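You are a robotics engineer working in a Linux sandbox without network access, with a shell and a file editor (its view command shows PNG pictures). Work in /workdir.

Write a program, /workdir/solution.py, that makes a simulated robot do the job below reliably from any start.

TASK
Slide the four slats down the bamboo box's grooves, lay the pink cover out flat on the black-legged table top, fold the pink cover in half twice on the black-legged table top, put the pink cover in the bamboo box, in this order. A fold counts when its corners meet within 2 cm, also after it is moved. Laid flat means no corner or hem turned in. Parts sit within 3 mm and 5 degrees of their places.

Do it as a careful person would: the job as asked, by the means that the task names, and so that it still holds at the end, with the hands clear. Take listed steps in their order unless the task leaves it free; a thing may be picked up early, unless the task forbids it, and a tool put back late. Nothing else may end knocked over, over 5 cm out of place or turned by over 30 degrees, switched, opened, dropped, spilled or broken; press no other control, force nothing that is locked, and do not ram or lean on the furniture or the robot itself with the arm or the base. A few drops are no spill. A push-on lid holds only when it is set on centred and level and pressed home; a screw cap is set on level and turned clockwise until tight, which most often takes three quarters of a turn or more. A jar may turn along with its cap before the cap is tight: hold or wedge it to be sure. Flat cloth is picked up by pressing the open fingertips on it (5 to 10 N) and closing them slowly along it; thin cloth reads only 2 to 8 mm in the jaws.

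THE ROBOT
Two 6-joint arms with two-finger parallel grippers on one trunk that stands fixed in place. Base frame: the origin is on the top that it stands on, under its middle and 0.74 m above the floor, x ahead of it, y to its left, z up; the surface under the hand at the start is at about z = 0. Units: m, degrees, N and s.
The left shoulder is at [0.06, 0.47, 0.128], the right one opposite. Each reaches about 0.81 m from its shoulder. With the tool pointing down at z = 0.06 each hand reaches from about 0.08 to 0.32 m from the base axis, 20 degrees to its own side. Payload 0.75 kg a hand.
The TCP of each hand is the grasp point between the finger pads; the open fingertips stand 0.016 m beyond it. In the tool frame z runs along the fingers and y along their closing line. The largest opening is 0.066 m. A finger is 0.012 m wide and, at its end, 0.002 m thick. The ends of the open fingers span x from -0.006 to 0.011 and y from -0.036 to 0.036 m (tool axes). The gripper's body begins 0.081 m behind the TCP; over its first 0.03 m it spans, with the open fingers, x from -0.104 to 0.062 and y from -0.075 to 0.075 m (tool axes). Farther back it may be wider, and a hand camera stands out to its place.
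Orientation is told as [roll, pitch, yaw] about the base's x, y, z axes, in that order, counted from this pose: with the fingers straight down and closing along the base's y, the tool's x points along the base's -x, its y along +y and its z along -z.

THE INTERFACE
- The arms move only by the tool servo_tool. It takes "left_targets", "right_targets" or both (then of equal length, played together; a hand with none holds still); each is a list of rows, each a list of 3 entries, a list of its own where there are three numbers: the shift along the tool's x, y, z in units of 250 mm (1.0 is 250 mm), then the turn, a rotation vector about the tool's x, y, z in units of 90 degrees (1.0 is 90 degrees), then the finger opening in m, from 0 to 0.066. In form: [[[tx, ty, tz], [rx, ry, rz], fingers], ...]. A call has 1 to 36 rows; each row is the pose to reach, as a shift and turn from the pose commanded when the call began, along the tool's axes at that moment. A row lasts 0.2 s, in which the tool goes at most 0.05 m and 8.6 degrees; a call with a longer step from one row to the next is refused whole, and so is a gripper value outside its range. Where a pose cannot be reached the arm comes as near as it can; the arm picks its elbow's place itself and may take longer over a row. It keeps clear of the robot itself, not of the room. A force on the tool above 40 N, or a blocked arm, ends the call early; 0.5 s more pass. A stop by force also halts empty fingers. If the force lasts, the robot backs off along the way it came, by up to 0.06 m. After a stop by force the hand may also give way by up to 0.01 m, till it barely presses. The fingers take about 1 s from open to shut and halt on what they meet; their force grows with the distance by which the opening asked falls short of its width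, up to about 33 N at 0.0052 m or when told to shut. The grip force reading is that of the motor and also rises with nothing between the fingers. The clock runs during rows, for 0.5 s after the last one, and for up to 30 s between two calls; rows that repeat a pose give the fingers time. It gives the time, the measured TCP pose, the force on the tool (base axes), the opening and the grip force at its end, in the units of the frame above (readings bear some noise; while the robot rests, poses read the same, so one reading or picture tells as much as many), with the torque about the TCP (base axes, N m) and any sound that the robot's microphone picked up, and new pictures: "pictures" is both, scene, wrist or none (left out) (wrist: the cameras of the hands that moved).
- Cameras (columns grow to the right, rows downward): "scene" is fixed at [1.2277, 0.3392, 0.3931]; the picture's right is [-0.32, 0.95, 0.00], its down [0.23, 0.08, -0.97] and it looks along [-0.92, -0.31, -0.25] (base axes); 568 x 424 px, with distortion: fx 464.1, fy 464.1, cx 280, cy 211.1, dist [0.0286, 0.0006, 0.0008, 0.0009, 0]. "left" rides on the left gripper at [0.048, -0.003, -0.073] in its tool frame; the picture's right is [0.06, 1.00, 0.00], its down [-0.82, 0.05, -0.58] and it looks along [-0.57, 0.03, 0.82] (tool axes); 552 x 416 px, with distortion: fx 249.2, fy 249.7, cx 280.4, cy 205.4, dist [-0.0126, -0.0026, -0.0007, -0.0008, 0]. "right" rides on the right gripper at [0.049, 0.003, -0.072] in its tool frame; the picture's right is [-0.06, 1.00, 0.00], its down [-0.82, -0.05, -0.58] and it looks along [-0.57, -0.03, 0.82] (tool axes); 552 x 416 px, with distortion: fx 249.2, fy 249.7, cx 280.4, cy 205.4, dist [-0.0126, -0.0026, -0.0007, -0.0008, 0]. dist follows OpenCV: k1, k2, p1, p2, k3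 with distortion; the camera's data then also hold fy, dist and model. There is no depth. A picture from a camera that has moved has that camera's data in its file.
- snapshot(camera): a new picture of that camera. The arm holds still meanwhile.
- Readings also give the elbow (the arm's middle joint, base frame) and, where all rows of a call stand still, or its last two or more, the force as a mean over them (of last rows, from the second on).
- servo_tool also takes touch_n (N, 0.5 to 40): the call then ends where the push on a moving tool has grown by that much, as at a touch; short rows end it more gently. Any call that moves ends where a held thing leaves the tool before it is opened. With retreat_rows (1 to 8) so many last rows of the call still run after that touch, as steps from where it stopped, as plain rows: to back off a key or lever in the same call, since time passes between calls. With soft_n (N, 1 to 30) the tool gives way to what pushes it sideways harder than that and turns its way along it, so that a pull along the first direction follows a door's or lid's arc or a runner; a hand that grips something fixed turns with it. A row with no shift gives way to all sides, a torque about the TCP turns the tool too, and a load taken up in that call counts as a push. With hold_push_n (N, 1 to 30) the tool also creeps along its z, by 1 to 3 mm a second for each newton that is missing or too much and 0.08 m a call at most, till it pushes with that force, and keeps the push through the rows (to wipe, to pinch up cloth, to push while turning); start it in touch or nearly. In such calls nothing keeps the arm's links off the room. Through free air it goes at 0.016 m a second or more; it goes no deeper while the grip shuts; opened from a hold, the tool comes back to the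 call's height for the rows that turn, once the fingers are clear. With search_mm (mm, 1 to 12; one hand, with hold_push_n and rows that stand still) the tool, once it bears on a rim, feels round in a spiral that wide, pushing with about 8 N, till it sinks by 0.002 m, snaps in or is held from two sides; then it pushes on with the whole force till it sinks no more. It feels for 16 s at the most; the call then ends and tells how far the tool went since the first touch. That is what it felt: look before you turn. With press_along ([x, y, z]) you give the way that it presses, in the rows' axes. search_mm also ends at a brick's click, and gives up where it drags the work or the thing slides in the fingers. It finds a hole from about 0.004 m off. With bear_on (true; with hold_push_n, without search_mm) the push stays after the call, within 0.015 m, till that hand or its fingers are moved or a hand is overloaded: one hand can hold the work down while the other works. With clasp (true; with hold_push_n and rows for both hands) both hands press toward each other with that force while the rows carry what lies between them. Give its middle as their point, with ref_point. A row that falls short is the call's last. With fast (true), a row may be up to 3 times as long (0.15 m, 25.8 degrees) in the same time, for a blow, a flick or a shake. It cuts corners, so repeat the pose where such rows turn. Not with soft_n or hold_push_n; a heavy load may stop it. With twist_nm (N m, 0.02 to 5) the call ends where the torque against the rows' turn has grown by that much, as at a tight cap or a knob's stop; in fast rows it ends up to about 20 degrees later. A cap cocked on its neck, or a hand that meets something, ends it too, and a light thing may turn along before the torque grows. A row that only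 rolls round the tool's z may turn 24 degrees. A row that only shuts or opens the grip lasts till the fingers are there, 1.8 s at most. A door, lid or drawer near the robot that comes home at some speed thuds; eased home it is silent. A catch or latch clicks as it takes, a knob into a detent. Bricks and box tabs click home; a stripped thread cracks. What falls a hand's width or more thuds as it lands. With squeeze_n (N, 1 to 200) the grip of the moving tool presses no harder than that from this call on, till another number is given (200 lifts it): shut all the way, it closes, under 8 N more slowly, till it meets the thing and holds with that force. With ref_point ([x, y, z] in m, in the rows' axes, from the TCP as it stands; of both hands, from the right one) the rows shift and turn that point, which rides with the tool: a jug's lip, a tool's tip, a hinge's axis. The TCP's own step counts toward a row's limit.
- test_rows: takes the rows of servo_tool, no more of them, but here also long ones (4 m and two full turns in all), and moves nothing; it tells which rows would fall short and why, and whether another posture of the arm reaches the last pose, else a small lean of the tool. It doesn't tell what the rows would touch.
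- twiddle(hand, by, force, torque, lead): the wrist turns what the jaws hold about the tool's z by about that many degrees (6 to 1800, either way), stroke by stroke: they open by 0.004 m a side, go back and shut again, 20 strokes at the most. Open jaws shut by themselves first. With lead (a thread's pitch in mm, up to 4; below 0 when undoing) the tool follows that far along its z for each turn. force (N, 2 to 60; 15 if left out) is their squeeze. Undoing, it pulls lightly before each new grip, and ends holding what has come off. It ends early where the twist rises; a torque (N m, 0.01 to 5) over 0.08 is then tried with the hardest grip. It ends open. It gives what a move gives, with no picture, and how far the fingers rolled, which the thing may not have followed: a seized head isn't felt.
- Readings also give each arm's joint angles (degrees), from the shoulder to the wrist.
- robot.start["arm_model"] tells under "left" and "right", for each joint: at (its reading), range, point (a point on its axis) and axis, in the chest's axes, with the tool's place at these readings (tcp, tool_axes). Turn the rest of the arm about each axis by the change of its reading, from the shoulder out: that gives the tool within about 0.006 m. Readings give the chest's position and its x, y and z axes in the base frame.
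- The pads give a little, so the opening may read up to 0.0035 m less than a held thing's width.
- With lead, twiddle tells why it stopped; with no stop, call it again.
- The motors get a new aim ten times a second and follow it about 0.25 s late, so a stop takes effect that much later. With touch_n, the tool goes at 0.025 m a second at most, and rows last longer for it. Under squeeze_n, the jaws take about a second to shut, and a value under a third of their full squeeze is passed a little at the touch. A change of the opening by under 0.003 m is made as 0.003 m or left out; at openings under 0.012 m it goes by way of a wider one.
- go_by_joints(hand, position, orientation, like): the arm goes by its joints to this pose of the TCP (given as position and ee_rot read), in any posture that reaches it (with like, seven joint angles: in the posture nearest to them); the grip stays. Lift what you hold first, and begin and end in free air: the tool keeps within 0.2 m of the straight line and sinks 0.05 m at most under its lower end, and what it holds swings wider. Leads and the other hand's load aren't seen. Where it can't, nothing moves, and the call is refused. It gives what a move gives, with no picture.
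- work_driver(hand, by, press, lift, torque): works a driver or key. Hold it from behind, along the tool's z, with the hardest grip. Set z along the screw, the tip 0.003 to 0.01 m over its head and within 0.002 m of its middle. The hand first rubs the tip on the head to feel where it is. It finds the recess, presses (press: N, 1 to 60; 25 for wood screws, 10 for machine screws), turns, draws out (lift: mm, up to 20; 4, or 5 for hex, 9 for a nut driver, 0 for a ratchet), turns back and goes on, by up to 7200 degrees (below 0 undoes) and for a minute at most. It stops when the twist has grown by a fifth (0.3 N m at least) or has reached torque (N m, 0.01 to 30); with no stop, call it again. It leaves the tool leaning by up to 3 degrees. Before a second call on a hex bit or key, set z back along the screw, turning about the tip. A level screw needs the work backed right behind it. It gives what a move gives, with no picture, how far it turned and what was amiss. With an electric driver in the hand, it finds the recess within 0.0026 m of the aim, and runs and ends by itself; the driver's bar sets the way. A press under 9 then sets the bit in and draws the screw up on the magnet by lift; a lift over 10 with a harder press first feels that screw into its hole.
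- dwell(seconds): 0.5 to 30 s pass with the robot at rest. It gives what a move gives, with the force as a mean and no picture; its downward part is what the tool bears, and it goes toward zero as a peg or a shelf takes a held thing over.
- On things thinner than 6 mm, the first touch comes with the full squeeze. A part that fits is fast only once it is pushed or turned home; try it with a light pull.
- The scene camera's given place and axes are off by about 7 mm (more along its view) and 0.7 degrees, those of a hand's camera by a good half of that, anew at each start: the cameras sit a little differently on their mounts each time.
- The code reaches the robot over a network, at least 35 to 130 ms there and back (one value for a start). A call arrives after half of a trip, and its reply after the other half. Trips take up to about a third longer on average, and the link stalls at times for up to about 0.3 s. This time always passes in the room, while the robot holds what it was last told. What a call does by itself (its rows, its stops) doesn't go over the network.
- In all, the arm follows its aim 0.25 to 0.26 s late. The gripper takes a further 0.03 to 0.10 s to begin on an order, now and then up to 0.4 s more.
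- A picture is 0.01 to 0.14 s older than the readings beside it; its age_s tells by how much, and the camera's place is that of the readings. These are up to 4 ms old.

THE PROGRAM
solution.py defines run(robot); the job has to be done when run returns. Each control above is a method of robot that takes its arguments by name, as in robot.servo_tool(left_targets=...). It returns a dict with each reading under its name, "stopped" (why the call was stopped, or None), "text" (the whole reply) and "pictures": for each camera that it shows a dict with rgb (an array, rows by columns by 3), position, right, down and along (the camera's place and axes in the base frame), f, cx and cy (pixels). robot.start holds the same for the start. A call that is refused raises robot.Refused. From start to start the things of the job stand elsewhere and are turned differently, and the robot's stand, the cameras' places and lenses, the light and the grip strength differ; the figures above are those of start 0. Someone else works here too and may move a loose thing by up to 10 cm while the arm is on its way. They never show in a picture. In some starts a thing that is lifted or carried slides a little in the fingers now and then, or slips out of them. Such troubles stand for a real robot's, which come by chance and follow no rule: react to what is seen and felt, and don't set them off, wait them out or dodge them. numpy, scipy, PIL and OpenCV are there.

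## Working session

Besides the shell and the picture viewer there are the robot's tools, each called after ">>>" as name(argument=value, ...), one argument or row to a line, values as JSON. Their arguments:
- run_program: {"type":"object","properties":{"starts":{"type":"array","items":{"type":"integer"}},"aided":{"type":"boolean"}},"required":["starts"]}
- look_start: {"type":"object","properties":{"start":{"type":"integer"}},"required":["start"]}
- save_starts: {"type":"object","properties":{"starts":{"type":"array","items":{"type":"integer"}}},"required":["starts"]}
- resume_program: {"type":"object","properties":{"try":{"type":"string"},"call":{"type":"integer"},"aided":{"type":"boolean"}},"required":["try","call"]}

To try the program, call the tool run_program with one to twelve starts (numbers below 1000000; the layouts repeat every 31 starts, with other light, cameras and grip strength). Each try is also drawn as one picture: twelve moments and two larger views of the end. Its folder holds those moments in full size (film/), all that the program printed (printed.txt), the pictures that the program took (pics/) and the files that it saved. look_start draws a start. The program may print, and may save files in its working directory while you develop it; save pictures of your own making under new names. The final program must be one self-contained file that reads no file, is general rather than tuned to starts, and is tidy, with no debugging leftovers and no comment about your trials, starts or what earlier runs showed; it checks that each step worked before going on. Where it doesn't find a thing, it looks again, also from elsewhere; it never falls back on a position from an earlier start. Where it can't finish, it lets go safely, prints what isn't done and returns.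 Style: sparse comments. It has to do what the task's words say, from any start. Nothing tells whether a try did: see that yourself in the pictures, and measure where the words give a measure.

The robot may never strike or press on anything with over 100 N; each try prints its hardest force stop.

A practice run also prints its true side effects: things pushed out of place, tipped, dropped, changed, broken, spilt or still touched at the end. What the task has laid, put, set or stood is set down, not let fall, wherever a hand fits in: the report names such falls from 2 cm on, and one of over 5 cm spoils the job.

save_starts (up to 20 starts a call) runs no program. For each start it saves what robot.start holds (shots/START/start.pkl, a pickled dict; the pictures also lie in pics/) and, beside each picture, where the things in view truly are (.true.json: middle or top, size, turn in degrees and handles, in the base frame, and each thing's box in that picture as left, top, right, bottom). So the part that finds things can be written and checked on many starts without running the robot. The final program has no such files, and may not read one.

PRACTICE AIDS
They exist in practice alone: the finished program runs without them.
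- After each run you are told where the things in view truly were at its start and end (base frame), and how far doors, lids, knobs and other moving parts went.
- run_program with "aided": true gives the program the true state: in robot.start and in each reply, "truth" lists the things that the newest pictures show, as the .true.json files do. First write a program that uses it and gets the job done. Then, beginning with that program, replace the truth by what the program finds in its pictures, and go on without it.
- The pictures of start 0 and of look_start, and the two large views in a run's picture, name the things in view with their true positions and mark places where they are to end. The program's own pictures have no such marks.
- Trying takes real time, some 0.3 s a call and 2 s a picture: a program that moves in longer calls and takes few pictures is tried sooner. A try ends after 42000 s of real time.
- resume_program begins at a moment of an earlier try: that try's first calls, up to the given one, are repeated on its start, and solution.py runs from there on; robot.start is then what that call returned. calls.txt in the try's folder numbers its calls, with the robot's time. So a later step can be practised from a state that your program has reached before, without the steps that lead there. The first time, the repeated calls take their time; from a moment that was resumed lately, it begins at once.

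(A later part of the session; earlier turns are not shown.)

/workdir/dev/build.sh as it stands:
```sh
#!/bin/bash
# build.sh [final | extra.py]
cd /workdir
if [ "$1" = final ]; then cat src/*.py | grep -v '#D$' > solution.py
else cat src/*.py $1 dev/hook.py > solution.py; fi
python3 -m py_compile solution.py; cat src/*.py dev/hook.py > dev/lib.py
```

```bash
cd /workdir && cat exp/c0.py && cat dev/hook.py && cat dev/resume.py
```

```text
def upright(arm, p, yaw, need=8):
    """The pose at p, fingers closing across yaw, leaning out from the shoulder no more than reach needs."""
    out = unit((np.asarray(p) - arm.shoulder) * [1, 1, 0])
    for lean in range(0, 61, 3):
        T = pose(p, rot(np.cross(out, UP) * math.radians(lean)) @ tool(p, yaw)[:3, :3])
        if arm.margin(T) > need:
            break
    return T

def tips(p, yaw, pitch=0, roll=0):
    return tool(p, yaw, pitch, roll) @ shift(z=-TIP)

def pinch(rig, goals, width=0.04, push=6, z=0.0):
    """goals: poses with the fingertips on the table"""
    above = {a: shift(z=z + 0.014) @ T for a, T in goals.items()}
    rig.move({a: [shift(z=0.06) @ T, T] for a, T in above.items()}, grip=width)
    rig.settle(above, 0.003, tries=3)
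    rig.move({a: shift(z=z + 0.003) @ T for a, T in goals.items()}, step=0.004)
    if not rig.grip({a: [width] * 4 + list(np.linspace(width, 0, 8)[1:]) for a in goals}, hold_push_n=push):
        rig.grip({a: 0.0 for a in goals})
    log('PINCH', [(a.name, a.width, r1(a.pose[:3, 3] * 1e3)) for a in goals])

def overview(rig, tag, cams=('scene', 'left', 'right')):
    rig.move({a: tool((0.31, 0.25 * a.side - 0.05, 0.32), -90 * a.side, -8 - 6 * (a.side > 0)) for a in rig.arms}, grip=0.066, hold=2)
    return film(rig, tag, cams)

def stretch(rig, make, half, most):
    rig.move(make(half), hold=2)
    rig.move(make(most), step=0.003, trust=0, touch_n=9)
    got = (carry(rig.left.pose, (0, 0, TIP)) - carry(rig.right.pose, (0, 0, TIP)))[1] / 2
    log('STRETCH', got, rig.left.force, rig.right.force)
    return got

def make_room(rig, site):
    arm = site.nearest['rack']; s = arm.side
    rack = site.places['rack']
    rack = rack @ turn(yaw=180 * (rack[0, 0] < 0))
    corners = carry(rack, [(a * RACK_HALF[0], b * RACK_HALF[1], 0) for a in (-1, 1) for b in (-1, 1)])
    yaw = heading(rack[:3, 0])
    spot = rack @ shift(-s * 0.035 * np.clip(yaw / 10, -1, 1), -s * 0.1, 0.012)
    T = spot @ tips((0, -s * 0.015, 0), 0)
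    rig.move({arm: [shift(z=0.07) @ T, T]}, grip=0.0)
    rig.move({arm: shift(y=s * 0.057) @ T}, step=0.008)
    rig.move({arm: [shift(y=s * 0.045) @ T, shift(y=s * 0.04, z=0.1) @ T]})

def corner_pose(p, u, w, d, flip=False, z=0.0):
    return tips(np.r_[p[:2], z] + (d - w / 2) * u, wrap(heading(u) + 90, 180) + 180 * flip)

def both(rig, x, z, half, tilt=35, yaw=90, y=-0.035):
    return {a: tips((x, y + half * a.side, z), -yaw * a.side, -tilt) for a in rig.arms}

def track(rig, goals, **kw):
    return rig.move({a: [g[a] for g in goals] for a in goals[0]}, **kw)

def cpose(a, p, u, w, d):
    yaw = -90 * a.side + wrap(heading(u) + 90 + 90 * a.side, 180)
    return tips(np.r_[p[:2], 0] + (d - w / 2) * u, yaw)

def inward(c, k):
    return unit((unit(c[(k + 1) % 4] - c[k]) + unit(c[k - 1] - c[k])) * [1, 1, 0])

def order(c):
    """near-left, near-right, far-right, far-left"""
    m = c.mean(0)
    return c[np.argsort([(heading(p - m) - 90) % 360 for p in c])]

def fold1(rig, c, w=0.045, d=0.037, top=0.15, extra=(0.0, 0.0)):
    L, R = rig.left, rig.right
    g = {L: cpose(L, c[3], inward(c, 3), w, d), R: cpose(R, c[2], inward(c, 2), w, d)}
    pinch(rig, g, w)
    rig.move({a: shift(z=0.02) @ T for a, T in g.items()}, step=0.02, trust=0)
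    n = film(rig, 'f1lifted', ('scene', 'left', 'right'))
    log('   shift', r1((order(n) - c)[:2, :2] * 1e3))
    c2 = order(n)
    paths = {}
    for a, k, j in ((L, 3, 0), (R, 2, 1)):
        u = inward(c, j)
        end = c2[j] * [1, 1, 0] + d * u
        start = carry(g[a], (0, 0, TIP))
        start[1] = (c[k] + d * inward(c, k))[1]
        paths[a] = []
        for s in np.linspace(0.12, 1, 12):
            t = math.pi * s
            p = start + (end - start) * (1 - math.cos(t)) / 2 + UP * (top * math.sin(t) + 0.012)
            paths[a].append(tips(p, -a.side * (45 + 90 * s), -30 * math.sin(t)))
    rig.move({a: p[:6] for a, p in paths.items()}, step=0.025, trust=0)
    film(rig, 'f1mid')
    rig.move({a: p[6:] for a, p in paths.items()}, step=0.025, trust=0, hold=1)
    film(rig, 'f1down', ('scene', 'left', 'right'))
    log([r1(carry(a.pose, (0, 0, TIP)) * 1e3) for a in rig.arms])
    rig.grip({a: 0.045 for a in rig.arms})
    rig.move({a: shift(z=0.08) @ a.goal for a in rig.arms})

def fold2(rig, start, end, w=0.05, d=0.04):
    """left hand, left edge middle (start) over to the right edge middle (end)"""
    a = rig.left
    u = unit((end - start) * [1, 1, 0]); yaw = heading(u) + 90
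    g = shift(*(start * [1, 1, 0] + (d - w / 2) * u)) @ tips((0, 0, 0.004), yaw, 0, -10)
    rig.move({rig.right: tool((0.36, -0.36, 0.2), 125, -30)}, grip=0.066)
    pinch(rig, {a: g}, w)
    rig.move({a: shift(z=0.02) @ g}, step=0.02, trust=0)
    film(rig, 'f2lifted', ('scene', 'left', 'right'))
    p0, p1 = start * [1, 1, 0] + d * u, end * [1, 1, 0] - (d - 0.008) * u
    path = [tips(p0 + s * (p1 - p0) + UP * z, yaw, 0, r) for s, z, r in ((0.08, 0.07, -5), (0.25, 0.125, 0), (0.5, 0.15, -10), (0.7, 0.11, -25), (0.85, 0.06, -32), (1, 0.022, -35))]
    log([round(a.margin(T)) for T in path])
    rig.move({a: path[:3]}, step=0.025)
    film(rig, 'f2mid', ('scene', 'right'))
    rig.move({a: path[3:]}, step=0.015, hold=1)
    film(rig, 'f2down', ('scene', 'right'))
    log(r1(carry(a.pose, (0, 0, TIP)) * 1e3))
    rig.grip({a: 0.03})
    film(rig, 'f2open', ('scene', 'right'))
    rig.move({a: [pose(0.02 * u + 0.02 * UP) @ a.goal, shift(z=0.09) @ a.goal]}, step=0.015)

def stow(rig, site, edge, u, w=0.058, d=0.046, roll=14):
    a = rig.right
    yaw = heading(u) - 90
    g = shift(*(edge * [1, 1, 0] + (d - w / 2) * u)) @ tips((0, 0, 0.007), yaw, 0, roll)
    rig.move({rig.left: tool((0.36, 0.05, 0.22), -110, -35)}, grip=0.066)
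    pinch(rig, {a: g}, w)
    rig.move({a: shift(z=0.02) @ g}, step=0.02, trust=0)
    film(rig, 'slifted', ('scene', 'left', 'right'))
    p0 = edge * [1, 1, 0] + d * u
    rig.move({a: [tips(p0 + s * u + UP * z, yaw, 0, r) for s, z, r in ((0.02, 0.07, roll), (0.09, 0.15, 8), (0.1, 0.24, 0))]}, step=0.02)
    film(rig, 'shang', ('scene', 'left'))
    box = site.places['box']
    at = lambda y, z, r=0: box @ tips((0, y, z), 0, 0, r)
    rig.move({a: at(0.06, 0.24)}, step=0.025, hold=3)
    rig.move({a: at(0.075, 0.175)}, step=0.02, hold=3)
    film(rig, 'sin', ('scene', 'left'))
    rig.move({a: [at(0.04, 0.13, 5), at(-0.01, 0.075, 10), at(-0.05, 0.032, 10)]}, step=0.012, hold=1)
    film(rig, 'sdown', ('scene', 'left'))
    rig.grip({a: 0.035})
    rig.move({a: shift(z=0.09) @ a.goal}, step=0.02)
    rig.move({a: vantage(box[:3, 3], 0, 5, 0.3)}, grip=0.066, hold=2)
    film(rig, 'end', ('scene', 'right'))

def stow2(rig, site, corner, u, lay, flip, w=0.058, d=0.048, roll=14):
    """lay: heading of the lay direction in the box's axes"""
    a = rig.right
    yaw = heading(u) - 90
    g = shift(*(corner * [1, 1, 0] + (d - w / 2) * u)) @ tips((0, 0, 0.007), yaw, 0, roll)
    rig.move({rig.left: tool((0.36, 0.0, 0.25), -100, -25)}, grip=0.066)
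    pinch(rig, {a: g}, w)
    rig.move({a: shift(z=0.02) @ g}, step=0.02, trust=0)
    film(rig, 'slifted', ('scene', 'right'))
    p0 = corner * [1, 1, 0] + d * u
    rig.move({a: [tips(p0 + s * u + UP * z, yaw, 0, r) for s, z, r in ((0.02, 0.08, roll), (0.11, 0.2, 8), (0.13, 0.31, 0))]}, step=0.02)
    film(rig, 'shang', ('scene',))
    F = site.places['box'] @ turn(yaw=lay)
    at = lambda s, z, r=0: F @ (tips((s, 0, z), -90, 0, -r) if flip else tips((s, 0, z), 90, 0, r))
    log([round(a.margin(T)) for T in (at(-0.05, 0.31), at(0.08, 0.03))])
    rig.move({a: at(-0.06, 0.31)}, step=0.025, hold=3)
    rig.move({a: at(-0.1, 0.245)}, step=0.02, hold=3)
    film(rig, 'sin', ('scene', 'left'))
    rig.move({a: [at(-0.05, 0.2, 5), at(0.02, 0.13, 10)]}, step=0.012, hold=1)
    film(rig, 'smid', ('scene', 'left'))
    rig.move({a: [at(0.06, 0.07, 5), at(0.08, 0.03, 0)]}, step=0.012, hold=1)
    film(rig, 'sdown', ('scene', 'left'))
    rig.grip({a: 0.03})
    rig.move({a: shift(z=0.09) @ a.goal}, step=0.02)
    rig.move({a: vantage(F[:3, 3] + [0.02, 0, 0], 0, 5, 0.33)}, grip=0.066, hold=2)
    film(rig, 'end', ('scene', 'right'))
import pickle as _pk, time as _tm
_LOG = []; _DBG = []
def r1(v): return [round(float(x), 1) for x in np.ravel(v)]
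def log(*a):
    _DBG.append(' '.join(str(x) for x in a))
def show(name, im):
    cv2.imwrite(f'd_{len(_LOG):03d}_{name}.png', im)
def draw(fit, k=1):
    v = fit.view
    im = cv2.resize(v.rgb[..., ::-1], None, fx=k, fy=k, interpolation=cv2.INTER_CUBIC)
    ok = fit.shape.visible(carry(inv(fit.T), v.T[:3, 3]))
    for u in v.pixels(carry(fit.T, fit.shape.P[ok])): cv2.circle(im, tuple(int(round(x)) for x in (u + .5) * k - .5), 0 if k < 3 else 1, (255, 255, 0), -1)
    return im
def truth(name):
    for kind, kw, rep in _LOG[::-1]:
        t = [x for x in rep.get('truth', []) if x['name'] == name and 'top' not in x]
        if t or rep.get('pictures'): return t
    return []
class _Rec:
    def __init__(s, robot):
        s.r = robot; s.start = robot.start; s.Refused = robot.Refused; _LOG.append(('start', {}, dict(robot.start)))
    def __getattr__(s, n):
        def f(**kw):
            rep = getattr(s.r, n)(**kw); _LOG.append((n, kw, dict(rep)))
            if n == 'snapshot': log('  snap', len(_LOG) - 1, kw['camera'])
            return rep
        return f
_run = run
def run(robot):
    t0 = _tm.time()
    try: _run(_Rec(robot))
    except Exception:
        import traceback; log(traceback.format_exc()); print(traceback.format_exc()[-120:])
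    finally:
        log('real time', round(_tm.time() - t0), 'cpu', round(_tm.process_time()))
        open('dbg.txt', 'w').write('\n'.join(_DBG) + '\n')
        for n, kw, rep in _LOG:
            if rep.get('pictures'): rep['pictures'] = {c: dict(p, rgb=cv2.imencode('.png', np.asarray(p['rgb']))[1]) for c, p in rep['pictures'].items()}
        _pk.dump(_LOG, open('log.pkl', 'wb'))
_MARKS = {}
_BASE = globals().get('_BASE', 0)
def mark(name, rig, site, **extra):
    arms = {a.name: dict(a.__dict__) for a in rig.arms}
    _MARKS[name] = dict(call=_BASE + len(_LOG) - 1, arms=arms, places=dict(site.places), walls=list(site.walls), slots=list(site.slots),
                        nearest={n: a.name for n, a in site.nearest.items()}, extra=extra)
    log('MARK', name, _MARKS[name]['call'])
    _pk.dump(_MARKS, open('marks.pkl', 'wb'))
def restore(robot, st):
    rig = Rig.__new__(Rig); rig.robot = robot; rig.stopped = None
    for n, d in st['arms'].items():
        a = Arm.__new__(Arm); a.__dict__.update(d); setattr(rig, n, a)
    rig.arms = [rig.left, rig.right]
    site = Site(rig); site.places = dict(st['places']); site.walls = list(st['walls']); site.slots = list(st['slots'])
    site.nearest = {n: getattr(rig, a) for n, a in st['nearest'].items()}
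    return rig, site
def cloth_truth(tag=''):
    t = truth('pink cover')
    if t:
        log('TRUE', tag, (np.array(t[0]['own_corners']) * 1e3).round().astype(int).tolist(), t[0]['lies_open'], t[0]['top_z'], {k: v for k, v in t[0].items() if k not in ('name', 'centre', 'corners', 'own_corners', 'lies_open', 'top_z', 'box')})
        return np.array(t[0]['own_corners'])
def film(rig, tag, cams=('scene',)):
    for c in cams[::-1]:
        p = rig.robot.snapshot(camera=c)['pictures'][c]
        show(tag + '_' + c, np.asarray(p['rgb'])[..., 2::-1])
    return cloth_truth(tag)
"""resume.py RUN MARK exp.py : builds solution.py that restores the mark and calls go(rig, site, extra) of exp.py"""
import sys,pickle,base64,subprocess
run,m,exp=sys.argv[1:4]
st=pickle.load(open(f'/workdir/runs/{run}/marks.pkl','rb'))[m]
open('/tmp/extra.py','w').write(open(exp).read()+f'''
import pickle as _p, base64 as _b
_ST = _p.loads(_b.b64decode({base64.b64encode(pickle.dumps(st))!r}))
_BASE = {st['call']}
def run(robot):
    rig, site = restore(robot, _ST)
    go(rig, site, _ST['extra'])
''')
subprocess.run(['/workdir/dev/build.sh','/tmp/extra.py']); print('try',run,'call',st['call'])
```

```bash
cd /workdir && cat src/30_vision.py src/35_survey.py
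```

```text
# ---------------------------------------------------------------- pictures

def camera_pose(picture):
    u, _, vt = np.linalg.svd(np.column_stack([picture['right'], picture['down'], picture['along']]))
    return pose(picture['position'], u @ vt)


def sample(image, uv, border=cv2.BORDER_REPLICATE):
    uv = np.asarray(uv, np.float32)
    return cv2.remap(image, uv[..., 0], uv[..., 1], cv2.INTER_LINEAR, borderMode=border)


def disc(radius):
    return cv2.getStructuringElement(cv2.MORPH_ELLIPSE, (2 * radius + 1, 2 * radius + 1))


class View:
    """A picture from a hand's camera, placed by that arm's calibration."""
    FINGER = np.array([(0.007, 0, 0.017), (-0.007, 0, 0.017), (0.007, 0.003, 0.017), (0.013, 0.1, -0.034),
                       (-0.05, 0.1, -0.06), (-0.03, 0.005, -0.07)])

    def __init__(self, picture, arm):
        self.rgb = np.asarray(picture['rgb'])[..., :3]
        self.T = camera_pose(picture)
        self.K = np.array([[picture['f'], 0, picture['cx']], [0, picture.get('fy', picture['f']), picture['cy']], [0, 0, 1]])
        self.dist = np.array(picture.get('dist', np.zeros(5)), float)
        self.image = cv2.GaussianBlur(self.rgb.astype(np.float32), (0, 0), 0.7)
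        self.height, self.width = self.rgb.shape[:2]
        self.arm, self.q = arm, arm.solve(self.T @ inv(arm.lens))
        self.place()
        self.hidden = np.zeros((self.height, self.width), np.float32)
        for side in (1, -1):
            C = carry(inv(self.T) @ self.hand, (self.FINGER + [0, arm.width / 2, 0]) * [1, side, 1]) @ self.K.T
            cv2.fillConvexPoly(self.hidden, cv2.convexHull((C[:, :2] / C[:, 2:]).astype(np.int32)), 1)
        self.hidden = cv2.dilate(self.hidden, disc(3))

    def place(self):
        self.hand = self.arm.true_pose(self.q)
        self.T = self.hand @ self.arm.lens @ nudge(self.arm.mount)

    def pixels(self, points):
        C = (np.asarray(points, float) - self.T[:3, 3]) @ self.T[:3, :3]
        z = np.maximum(C[..., 2], 1e-3)
        x, y = np.clip(C[..., 0] / z, -2, 2), np.clip(C[..., 1] / z, -2, 2)
        k1, k2, p1, p2, k3 = self.dist
        r2 = x * x + y * y
        g = 1 + r2 * (k1 + r2 * (k2 + r2 * k3))
        return np.stack([self.K[0, 0] * (x * g + 2 * p1 * x * y + p2 * (r2 + 2 * x * x)) + self.K[0, 2],
                         self.K[1, 1] * (y * g + 2 * p2 * x * y + p1 * (r2 + 2 * y * y)) + self.K[1, 2]], -1)

    def rays(self, uv):
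        xy = cv2.undistortPoints(np.asarray(uv, float).reshape(-1, 1, 2), self.K, self.dist)[:, 0]
        return np.c_[xy, np.ones(len(xy))] @ self.T[:3, :3].T

    def ground(self, uv, z=0.0):
        d = self.rays(uv)
        return self.T[:3, 3] + d * ((z - self.T[2, 3]) / np.minimum(d[:, 2], -1e-3))[:, None]

    def inside(self, uv, border=3):
        return ((uv > border) & (uv < [self.width - 1 - border, self.height - 1 - border])).all(-1)

    def doubt(self, T, mm, degrees):
        """An uncertainty of the hand's pose, expressed as one of a thing at pose T."""
        A = adjoint(inv(T) @ self.hand)
        return A @ spread(mm, degrees) @ A.T


# ---------------------------------------------------------------- rigid things, fitted by their edges

SLAT = np.array([0.237, 0.006, 0.052])
BOX_HALF, POST_IN, POST_TOP, FLOOR, GROOVE_AT, MOUTH = 0.137, 0.113, 0.062, 0.008, 0.125, 0.0045
LEDGE = POST_TOP - 0.003
WIDE = (16, 12, 8, 6, 4, 3, 2, 2)
RACK_HALF, RACK_SLOTS = (0.135, 0.1), (-0.075, -0.025, 0.025, 0.075)


class Shape:
    """Points on a thing's edges, and the blocks that may hide them."""

    def __init__(self):
        self.P, self.D, self.tags, self.blocks = np.zeros((0, 3)), np.zeros((0, 3)), np.zeros(0, int), []

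    def edge(self, a, b, tag=-1):
        a, b = np.array(a, float), np.array(b, float)
        length = np.linalg.norm(b - a)
        n = max(1, int(length / (0.003 if length > 0.03 else 0.0015)) - 1)
        self.P = np.vstack([self.P, a + np.outer(np.arange(1, n + 1) / (n + 1), b - a)])
        self.D = np.vstack([self.D, np.tile(unit(b - a), (n, 1))])
        self.tags = np.r_[self.tags, [tag] * n]

    def ring(self, corners, z, tag=-1):
        for a, b in zip(corners, corners[1:] + corners[:1]):
            self.edge((*a, z), (*b, z), tag)

    def block(self, centre, size, tag=-1, foot=False):
        (x0, y0, z0), (x1, y1, z1) = np.subtract(centre, np.divide(size, 2)), np.add(centre, np.divide(size, 2))
        corners = [(x0, y0), (x1, y0), (x1, y1), (x0, y1)]
        self.ring(corners, z1, tag)
        if foot:
            self.ring(corners, z0)
        for c in corners:
            self.edge((*c, z0), (*c, z1))
        self.blocks.append([(x0, y0, z0), (x1, y1, z1)])

    def visible(self, eye):
        blocks = np.array(self.blocks).reshape(-1, 2, 3)
        d = eye - self.P
        d = np.where(np.abs(d) < 1e-9, 1e-9, d)[:, None]
        a, b = (blocks[:, 0] + 1e-4 - self.P[:, None]) / d, (blocks[:, 1] - 1e-4 - self.P[:, None]) / d
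        enter, leave = np.minimum(a, b).max(2), np.maximum(a, b).min(2)
        return ~((enter < leave) & (leave > 0) & (enter < 1)).any(1)


def wall_pose(side):
    """Where the slat of this side (0 to 3) sits in the box."""
    return turn(yaw=90 * side) @ shift(0, GROOVE_AT, FLOOR + SLAT[2] / 2)


def slot_pose(slot):
    return shift(0, RACK_SLOTS[slot], FLOOR + SLAT[2] / 2)


def box_shape(walls=()):
    shape = Shape()
    shape.block((0, 0, FLOOR / 2), (2 * BOX_HALF, 2 * BOX_HALF, FLOOR), foot=True)
    o, i, near, far = BOX_HALF, POST_IN, GROOVE_AT - MOUTH, GROOVE_AT + MOUTH
    for sx, sy in itertools.product((-1, 1), repeat=2):
        def mirrored(corners):
            return [(sx * a, sy * b) for a, b in corners]
        shape.ring(mirrored([(o, o), (i, o), (i, far), (near, far), (near, near), (far, near), (far, i), (o, i)]), POST_TOP)
        shape.ring(mirrored([(i, i), (near, i), (near, near), (i, near)]), POST_TOP)
        for c in mirrored([(o, o), (i, o), (o, i), (i, i), (i, near + 0.001), (i, far - 0.001), (near + 0.001, i), (far - 0.001, i)]):
            shape.edge((*c, FLOOR), (*c, LEDGE))
        xy = np.sort(mirrored([(i, i), (o, o)]), axis=0)
        shape.blocks.append([(*xy[0], FLOOR), (*xy[1], POST_TOP)])
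    for side in walls:
        T = wall_pose(side)
        shape.block(T[:3, 3], np.abs(T[:3, :3]) @ SLAT, tag=side)
    return shape


def rack_shape(slots):
    shape = Shape()
    shape.block((0, 0, FLOOR / 2), (2 * RACK_HALF[0], 2 * RACK_HALF[1], FLOOR), foot=True)
    shape.blocks.append([(-0.047, -0.095, FLOOR), (0.047, 0.095, 0.024)])
    for slot in slots:
        shape.block(slot_pose(slot)[:3, 3], SLAT, tag=slot)
    return shape


def slat_shape(view, T, box=None):
    """The outline of a slat at about pose T, as this view sees it past the posts of a box."""
    shape, eye = Shape(), carry(inv(T), view.T[:3, 3])
    for axis, a, b in itertools.product(range(3), (-1, 1), (-1, 1)):
        middle = np.roll([0, a, b], axis) * SLAT / 2
        if (eye * np.sign(middle) > SLAT / 2).sum() == 1:
            shape.edge(middle - np.eye(3)[axis] * SLAT / 2, middle + np.eye(3)[axis] * SLAT / 2)
    if box is not None:
        posts = box_shape()
        posts.P = carry(inv(box) @ T, shape.P)
        clear = posts.visible(carry(inv(box), view.T[:3, 3]))
        shape.P, shape.D, shape.tags = shape.P[clear], shape.D[clear], shape.tags[clear]
    return shape


class Fit:
    """Pulls a shape's edges onto those of a picture, from pose T with the given uncertainty."""

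    def __init__(self, view, shape, T, doubt, radii=(8, 6, 4, 3, 2, 2), start=np.zeros(6)):
        self.view, self.shape, self.T = view, shape, T @ nudge(start)
        self.score, self.count, self.tags, self.hits = 0.0, 0, np.zeros(0, int), np.zeros(0, bool)
        prior = np.linalg.inv(doubt)
        for radius in radii:
            index, normal, found, strength = self.match(radius)
            if (strength > 0).sum() < 12:
                self.score = 0.0
                return
            P = shape.P[index]
            for _ in range(3):
                uv = view.pixels(carry(self.T, P))
                miss = ((found - uv) * normal).sum(1)
                J = np.column_stack([((view.pixels(carry(self.T @ nudge(1e-4 * e), P)) - uv) * normal).sum(1) / 1e-4
                                     for e in np.eye(6)])
                weight = strength / (1 + (miss / (0.25 * radius)) ** 2) / (0.8 * radius) ** 2
                self.info, self.pull = J.T @ (J * weight[:, None]), J.T @ (weight * miss)
                step = np.linalg.solve(self.info + prior, self.pull + prior @ gap(self.T, T))
                self.pull -= self.info @ step
                self.T = self.T @ nudge(step)
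            self.tags, self.hits = shape.tags[index], (np.abs(miss - J @ step) < 0.9) & (strength > 0)
            self.count, self.score = len(index), self.hits.sum() / max(len(index), 40)

    def match(self, radius):
        view, shape = self.view, self.shape
        uv = view.pixels(carry(self.T, shape.P))
        ok = shape.visible(carry(inv(self.T), view.T[:3, 3])) & view.inside(uv) & (sample(view.hidden, uv[None])[0] < 0.01)
        index, uv = np.flatnonzero(ok), uv[ok]
        if not len(index):
            return index, uv, uv, np.zeros(0)
        along = view.pixels(carry(self.T, shape.P[index] + 1e-3 * shape.D[index])) - uv
        along /= np.linalg.norm(along, axis=1, keepdims=True) + 1e-9
        normal = along[:, ::-1] * [-1, 1]
        s = np.arange(-radius - 1.5, radius + 1.6, 0.5)
        line = uv[:, None] + normal[:, None] * s[:, None]
        profile = sum(sample(view.image, line + k * along[:, None]) for k in (-1.5, 0, 1.5)) / 3
        g = np.linalg.norm(profile[:, 4:] - profile[:, :-4], axis=2) / (profile[:, 2:-2].mean(2) + 30)
        g *= sample(view.hidden, line[:, 2:-2]) < 0.01
        before, here, after, s = g[:, :-2], g[:, 1:-1], g[:, 2:], s[3:-3]
        peak = (here > before) & (here >= after) & (before > 0) & (after > 0) & (here > 0.06)
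        merit = np.minimum(here, 0.3) * peak * np.exp(-0.5 * (s / (0.7 * radius)) ** 2)
        best = np.arange(len(index)), merit.argmax(1)
        a, b, c = before[best], here[best], after[best]
        offset = s[best[1]] + np.clip(0.25 * (a - c) / np.minimum(a - 2 * b + c, -1e-9), -0.25, 0.25)
        return index, normal, uv + normal * offset[:, None], np.minimum(b / 0.15, 1) * peak[best]

    @property
    def quality(self):
        return self.score * min(1, self.count / (0.35 * len(self.shape.P)))

    def share(self, tag):
        """How much of one part's top edges was found where it belongs."""
        mine = self.tags == tag
        return self.hits[mine].sum() / max(mine.sum(), 30)


def edge_strength(view, shape, poses):
    """How well a picture shows the shape's edges at each of many poses that lie close together."""
    smooth = np.log(cv2.GaussianBlur(view.image, (0, 0), 0.6) + 20)
    uv = view.pixels(np.einsum('nij,pj->npi', poses[:, :3, :3], shape.P) + poses[:, None, :3, 3])
    along = view.pixels(carry(poses[len(poses) // 2], shape.P + 1e-3 * shape.D)) - uv[len(poses) // 2]
    along /= np.linalg.norm(along, axis=1, keepdims=True)
    gx, gy = (sample(cv2.Sobel(smooth, cv2.CV_32F, *d) / 8 * (1 - view.hidden)[..., None], uv, cv2.BORDER_CONSTANT)
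              for d in ((1, 0), (0, 1)))
    return np.sqrt(np.minimum(np.linalg.norm(gy * along[:, :1] - gx * along[:, 1:], axis=2), 0.5)).mean(1)


def best_fit(view, shape, T, doubt, good=0.75, tries=10):
    """Fits from several starting poses until one is good."""
    fits = [Fit(view, shape, T, doubt)]
    for start in np.random.default_rng(0).multivariate_normal(np.zeros(6), doubt, tries):
        if fits[-1].score > good:
            break
        fits.append(Fit(view, shape, T, doubt, WIDE, start * (len(fits) > 1)))
    return max(fits, key=lambda f: f.score)


def search(view, shape, period, mm, degrees, about=0.0):
    """Looks for a shape anywhere on the table in this picture."""
    smooth = np.log(cv2.GaussianBlur(view.image, (0, 0), 1.0) + 20)
    gx, gy = (cv2.Sobel(smooth, cv2.CV_32F, *d) / 8 for d in ((1, 0), (0, 1)))
    bins = 8
    maps = []
    for angle in np.arange(bins) * math.pi / bins:
        across = np.linalg.norm(gy * math.cos(angle) - gx * math.sin(angle), axis=2)
        along = np.linalg.norm(gx * math.cos(angle) + gy * math.sin(angle), axis=2)
        edge = np.clip((across - 1.5 * along - 0.025) / 0.05, 0, 1) * (1 - view.hidden)
        maps.append(cv2.GaussianBlur(cv2.dilate(edge.astype(np.float32), disc(3)), (0, 0), 3))
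    maps = np.array(maps)
    top = np.flatnonzero((np.abs(shape.D[:, 2]) < 0.5) & (shape.P[:, 2] > 0.001))[::5]
    middle = view.ground([[view.width / 2, view.height / 3]])[0]
    offsets = np.arange(-0.3, 0.301, 0.01)
    grid = np.array([(middle[0] + a, middle[1] + b, 0) for a in offsets for b in offsets])
    options = []
    for yaw in about + np.arange(-period / 2, period / 2, 5.0):
        P = grid[:, None] + carry(turn(yaw=yaw), shape.P[top])
        uv = view.pixels(P)
        d = view.pixels(P + carry(turn(yaw=yaw), 0.003 * shape.D[top])) - uv
        k = np.round(np.arctan2(d[..., 1], d[..., 0]) / math.pi * bins).astype(int) % bins
        ok = view.inside(uv)
        u, v = (np.where(ok, uv[..., i], 0).astype(int) for i in (0, 1))
        merit = (maps[k, v, u] * ok).mean(1)
        options += [(merit[i], *grid[i, :2], yaw) for i in np.argsort(-merit)[:6]]
    tried, fits = [], []
    for _, x, y, yaw in sorted(options, reverse=True):
        if len(tried) < 10 and all(math.hypot(x - a, y - b) > 0.015 or abs(wrap(yaw - c, period)) > 7 for a, b, c in tried):
            tried.append((x, y, yaw))
            T = shift(x, y) @ turn(yaw=yaw)
            fits.append(Fit(view, shape, T, view.doubt(T, mm, degrees) + spread((20, 20, 0), (0, 0, 8)), WIDE))
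    fit = max(fits, key=lambda f: f.quality)
    if 0.4 < fit.score < 0.72:
        T = on_table(fit.T)
        fit = max(fit, best_fit(view, shape, T, view.doubt(T, mm, degrees), tries=30), key=lambda f: f.quality)
    return fit


def calibrate(arms, fits, places):
    """Solves for joint offsets, camera mounts and the things' places from fits given as (thing, fit)."""
    names = list(places)
    sigma = np.r_[np.tile(np.r_[np.radians([1.5, 0.5, 0.5, 3.5, 2, 2]), [0.005, 0.005, 0.003],
                                np.radians([0.3] * 3), [0.004] * 3, np.radians([0.3] * 3)], 2),
                  np.ones(3 * len(names))]
    seen = [inv(fit.view.T) @ fit.T for _, fit in fits]
    for softness in (1e4, 1e3, 100, 30, 20, 20):
        H = np.diag(sigma ** -2.0)
        b = -H @ np.r_[np.concatenate([np.r_[a.offsets, a.base, a.mount] for a in arms]), np.zeros(3 * len(names))]
        for (name, fit), relative in zip(fits, seen):
            view, arm = fit.view, fit.view.arm
            view.place()
            fit.T = view.T @ relative
            J = np.zeros((6, len(sigma)))
            k, n = 18 * arms.index(arm), 36 + 3 * names.index(name)
            J[:, k:k + 6] = -adjoint(inv(fit.T) @ pose(view.hand[:3, 3])) @ arm.chain(view.q + arm.offsets)[1]
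            J[:, k + 6:k + 12] = -adjoint(inv(fit.T) @ pose(arm.shoulder))
            J[:, k + 12:k + 18] = -adjoint(inv(relative))
            J[[0, 1, 5], [n, n + 1, n + 2]] = 1
            soften = np.linalg.inv(np.eye(6) + fit.info @ view.doubt(fit.T, 0.3, 0.06))
            info, miss = soften @ fit.info, gap(fit.T, places[name])
            fit.chi = miss @ info @ miss
            weight = 1 / (1 + fit.chi / softness)
            H += weight * J.T @ info @ J
            b += weight * J.T @ (soften @ fit.pull - info @ miss)
        step = np.linalg.solve(H, b)
        for arm, x in zip(arms, step[:36].reshape(2, 3, 6)):
            arm.offsets, arm.base, arm.mount = x + [arm.offsets, arm.base, arm.mount]
        for name, x in zip(names, step[36:].reshape(-1, 3)):
            places[name] = places[name] @ nudge([x[0], x[1], 0, 0, 0, x[2]])


# ---------------------------------------------------------------- finding the box and the rack

def vantage(target, yaw, pitch, distance, roll=0.0):
    """The pose from which a hand's camera has the target just clear of the fingertips."""
    T = tool((0, 0, 0), yaw, pitch, roll)
    return pose(target - carry(T, np.array([0.048, 0, -0.073]) + distance * np.array([-0.375, 0, 0.927]))) @ T


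class Site:
    """Where the box and the rack stand and what they hold."""
    PERIOD = {'box': 90, 'rack': 180}

    def __init__(self, rig):
        self.rig = rig
        self.places, self.nearest, self.fits = {}, {}, []
        self.walls, self.slots = [], [0, 1, 2, 3]

    def shape(self, name):
        return box_shape(self.walls) if name == 'box' else rack_shape(self.slots)

    def rest(self, arm):
        return tool((0.3, 0.38 * arm.side, 0.24))

    def find(self):
        rig = self.rig
        for x, y, yaw in ((0.32, 0.3, 0), (0.32, 0.2, 20), (0.32, 0.35, -30), (0.45, 0.33, 0), (0.25, 0.45, 0), (0.22, 0.2, 40)):
            rig.move({a: vantage((x, y * a.side, 0), yaw * a.side, 12, 0.36) for a in rig.arms}, grip=OPEN, hold=2)
            for arm in rig.arms:
                if arm in self.nearest.values():
                    continue
                view = rig.look(arm)
                fits = {n: search(view, self.shape(n), p, 8, 4) for n, p in self.PERIOD.items() if n not in self.places}
                log('find', {n: (round(float(f.score), 2), f.count, len(f.shape.P)) for n, f in fits.items()})  #D
                name = max(fits, key=lambda n: fits[n].quality)
                if fits[name].score > 0.7 and fits[name].quality > 0.55:
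                    self.places[name], self.nearest[name] = on_table(fits[name].T), arm
                    self.fits.append((name, fits[name]))
            if len(self.places) == 2:
                return calibrate(rig.arms, self.fits, self.places)
        raise Failed('the %s was not found' % ' and the '.join(n for n in self.PERIOD if n not in self.places))

    def lessons(self, arm, name):
        return sum(fit.view.arm is arm and key.startswith(name) for key, fit in self.fits)

    def learn(self, arm, name, mm, degrees):
        """Adds one picture of a thing to the calibration."""
        view, T, shape = self.rig.look(arm), self.places[name], self.shape(name)
        known = self.lessons(arm, name) > 1
        fit = best_fit(view, shape, T, view.doubt(T, mm, degrees if known else 1.5 * degrees), tries=25)
        if fit.score < 0.6:
            found = search(view, shape, self.PERIOD[name], mm, degrees, heading(T[:3, 0]))
            if found.score > 0.7 and found.quality > 0.5:
                fit = found
                if np.linalg.norm(gap(T, fit.T)[:3]) > (0.025 if known else 0.06):
                    earlier = '%s %d' % (name, len(self.places))
                    self.fits = [(earlier if key == name else key, f) for key, f in self.fits]
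                    self.places[earlier], self.places[name] = T, on_table(fit.T)
        e = gap(view.hand, T @ inv(fit.T) @ view.hand)  #D
        log('learn', arm.name, name, round(fit.score, 2), fit.count, r1(e[:3] * 1e3), np.round(np.degrees(e[3:]), 2))  #D
        if fit.score > (0.64 if known else 0.68) and fit.quality > 0.45:
            self.fits.append((name, fit))
            calibrate(self.rig.arms, self.fits, self.places)

    def sight(self, arm, name):
        """Fits a thing in a new picture, following it if it has been moved."""
        view, T, shape = self.rig.look(arm), self.places[name], self.shape(name)
        fit = best_fit(view, shape, T, view.doubt(T, 2, 0.5) + spread((3, 3, 0), (0, 0, 1.2)), 0.72, 6)
        if fit.quality < 0.5:
            found = search(view, shape, self.PERIOD[name], 2, 0.6, heading(T[:3, 0]))
            log('search', name, round(fit.quality, 2), round(found.quality, 2), r1(gap(T, found.T)[:3] * 1e3))  #D
            if found.quality > max(0.45, fit.quality + 0.1):
                fit = found
        e = gap(self.places[name], fit.T)  #D
        log('sight', arm.name, name, round(fit.score, 2), fit.count, round(fit.quality, 2), r1(e[:3] * 1e3), np.round(np.degrees(e[3:]), 2))  #D
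        show(name, draw(fit))  #D
        if fit.quality > 0.45:
            self.places[name] = on_table(fit.T)
        return fit

    def survey(self):
        """Views both things from many sides, which calibrates the arms against the table and each other."""
        rig = self.rig
        self.find()
        tour = ((0, 0, 0, 0.3), (25, 15, -15, 0.3), (70, 10, 0, 0.28), (90, 0, 15, 0.26), (20, 22, 22, 0.27),
                (-60, 5, 0, 0.3), (-15, -15, -15, 0.26))
        for k, (yaw, pitch, roll, distance) in enumerate(2 * tour):
            goals = {arm: vantage(self.places[name][:3, 3], yaw * arm.side, pitch, distance, roll * arm.side)
                     for name, arm in self.nearest.items() if k < len(tour) or self.lessons(arm, name) < 6}
            goals = {a: T for a, T in goals.items() if a.margin(T) > 3}
            if goals:
                rig.move(goals, hold=2)
            for name, arm in self.nearest.items():
                if arm in goals:
                    self.learn(arm, name, 5, 2)
        rig.move({a: self.rest(a) for a in rig.arms})
        for name, other in self.nearest.items():
            arm = rig.other(other)
            for x, yaw, pitch in ((0.32, -90, -30), (0.22, -65, -25), (0.36, -110, -20), (0.28, -80, -35), (0.34, -100, -28)):
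                if self.lessons(arm, name) < 3:
                    rig.move({arm: tool((x, 0.02 * arm.side, 0.22), yaw * arm.side, pitch)}, hold=2)
                    self.learn(arm, name, 14, 1.2)
            rig.move({arm: self.rest(arm)})
        for k, (name, fit) in enumerate(self.fits):
            again = Fit(fit.view, fit.shape, self.places[name], fit.view.doubt(self.places[name], 2, 0.5))
            self.fits[k] = name, max(fit, again, key=lambda f: f.score)
        calibrate(rig.arms, self.fits, self.places)
        log('chi', [round(f.chi) for n, f in self.fits])  #D
        for a in rig.arms: log(a.name, r1(np.degrees(a.offsets)), r1(a.base[:3] * 1e3), np.round(np.degrees(a.base[3:]), 2), r1(a.mount[:3] * 1e3), np.round(np.degrees(a.mount[3:]), 2))  #D
        for n, T in self.places.items(): log(n, r1(T[:2, 3] * 1e3), round(heading(T[:3, 0]), 2))  #D
```

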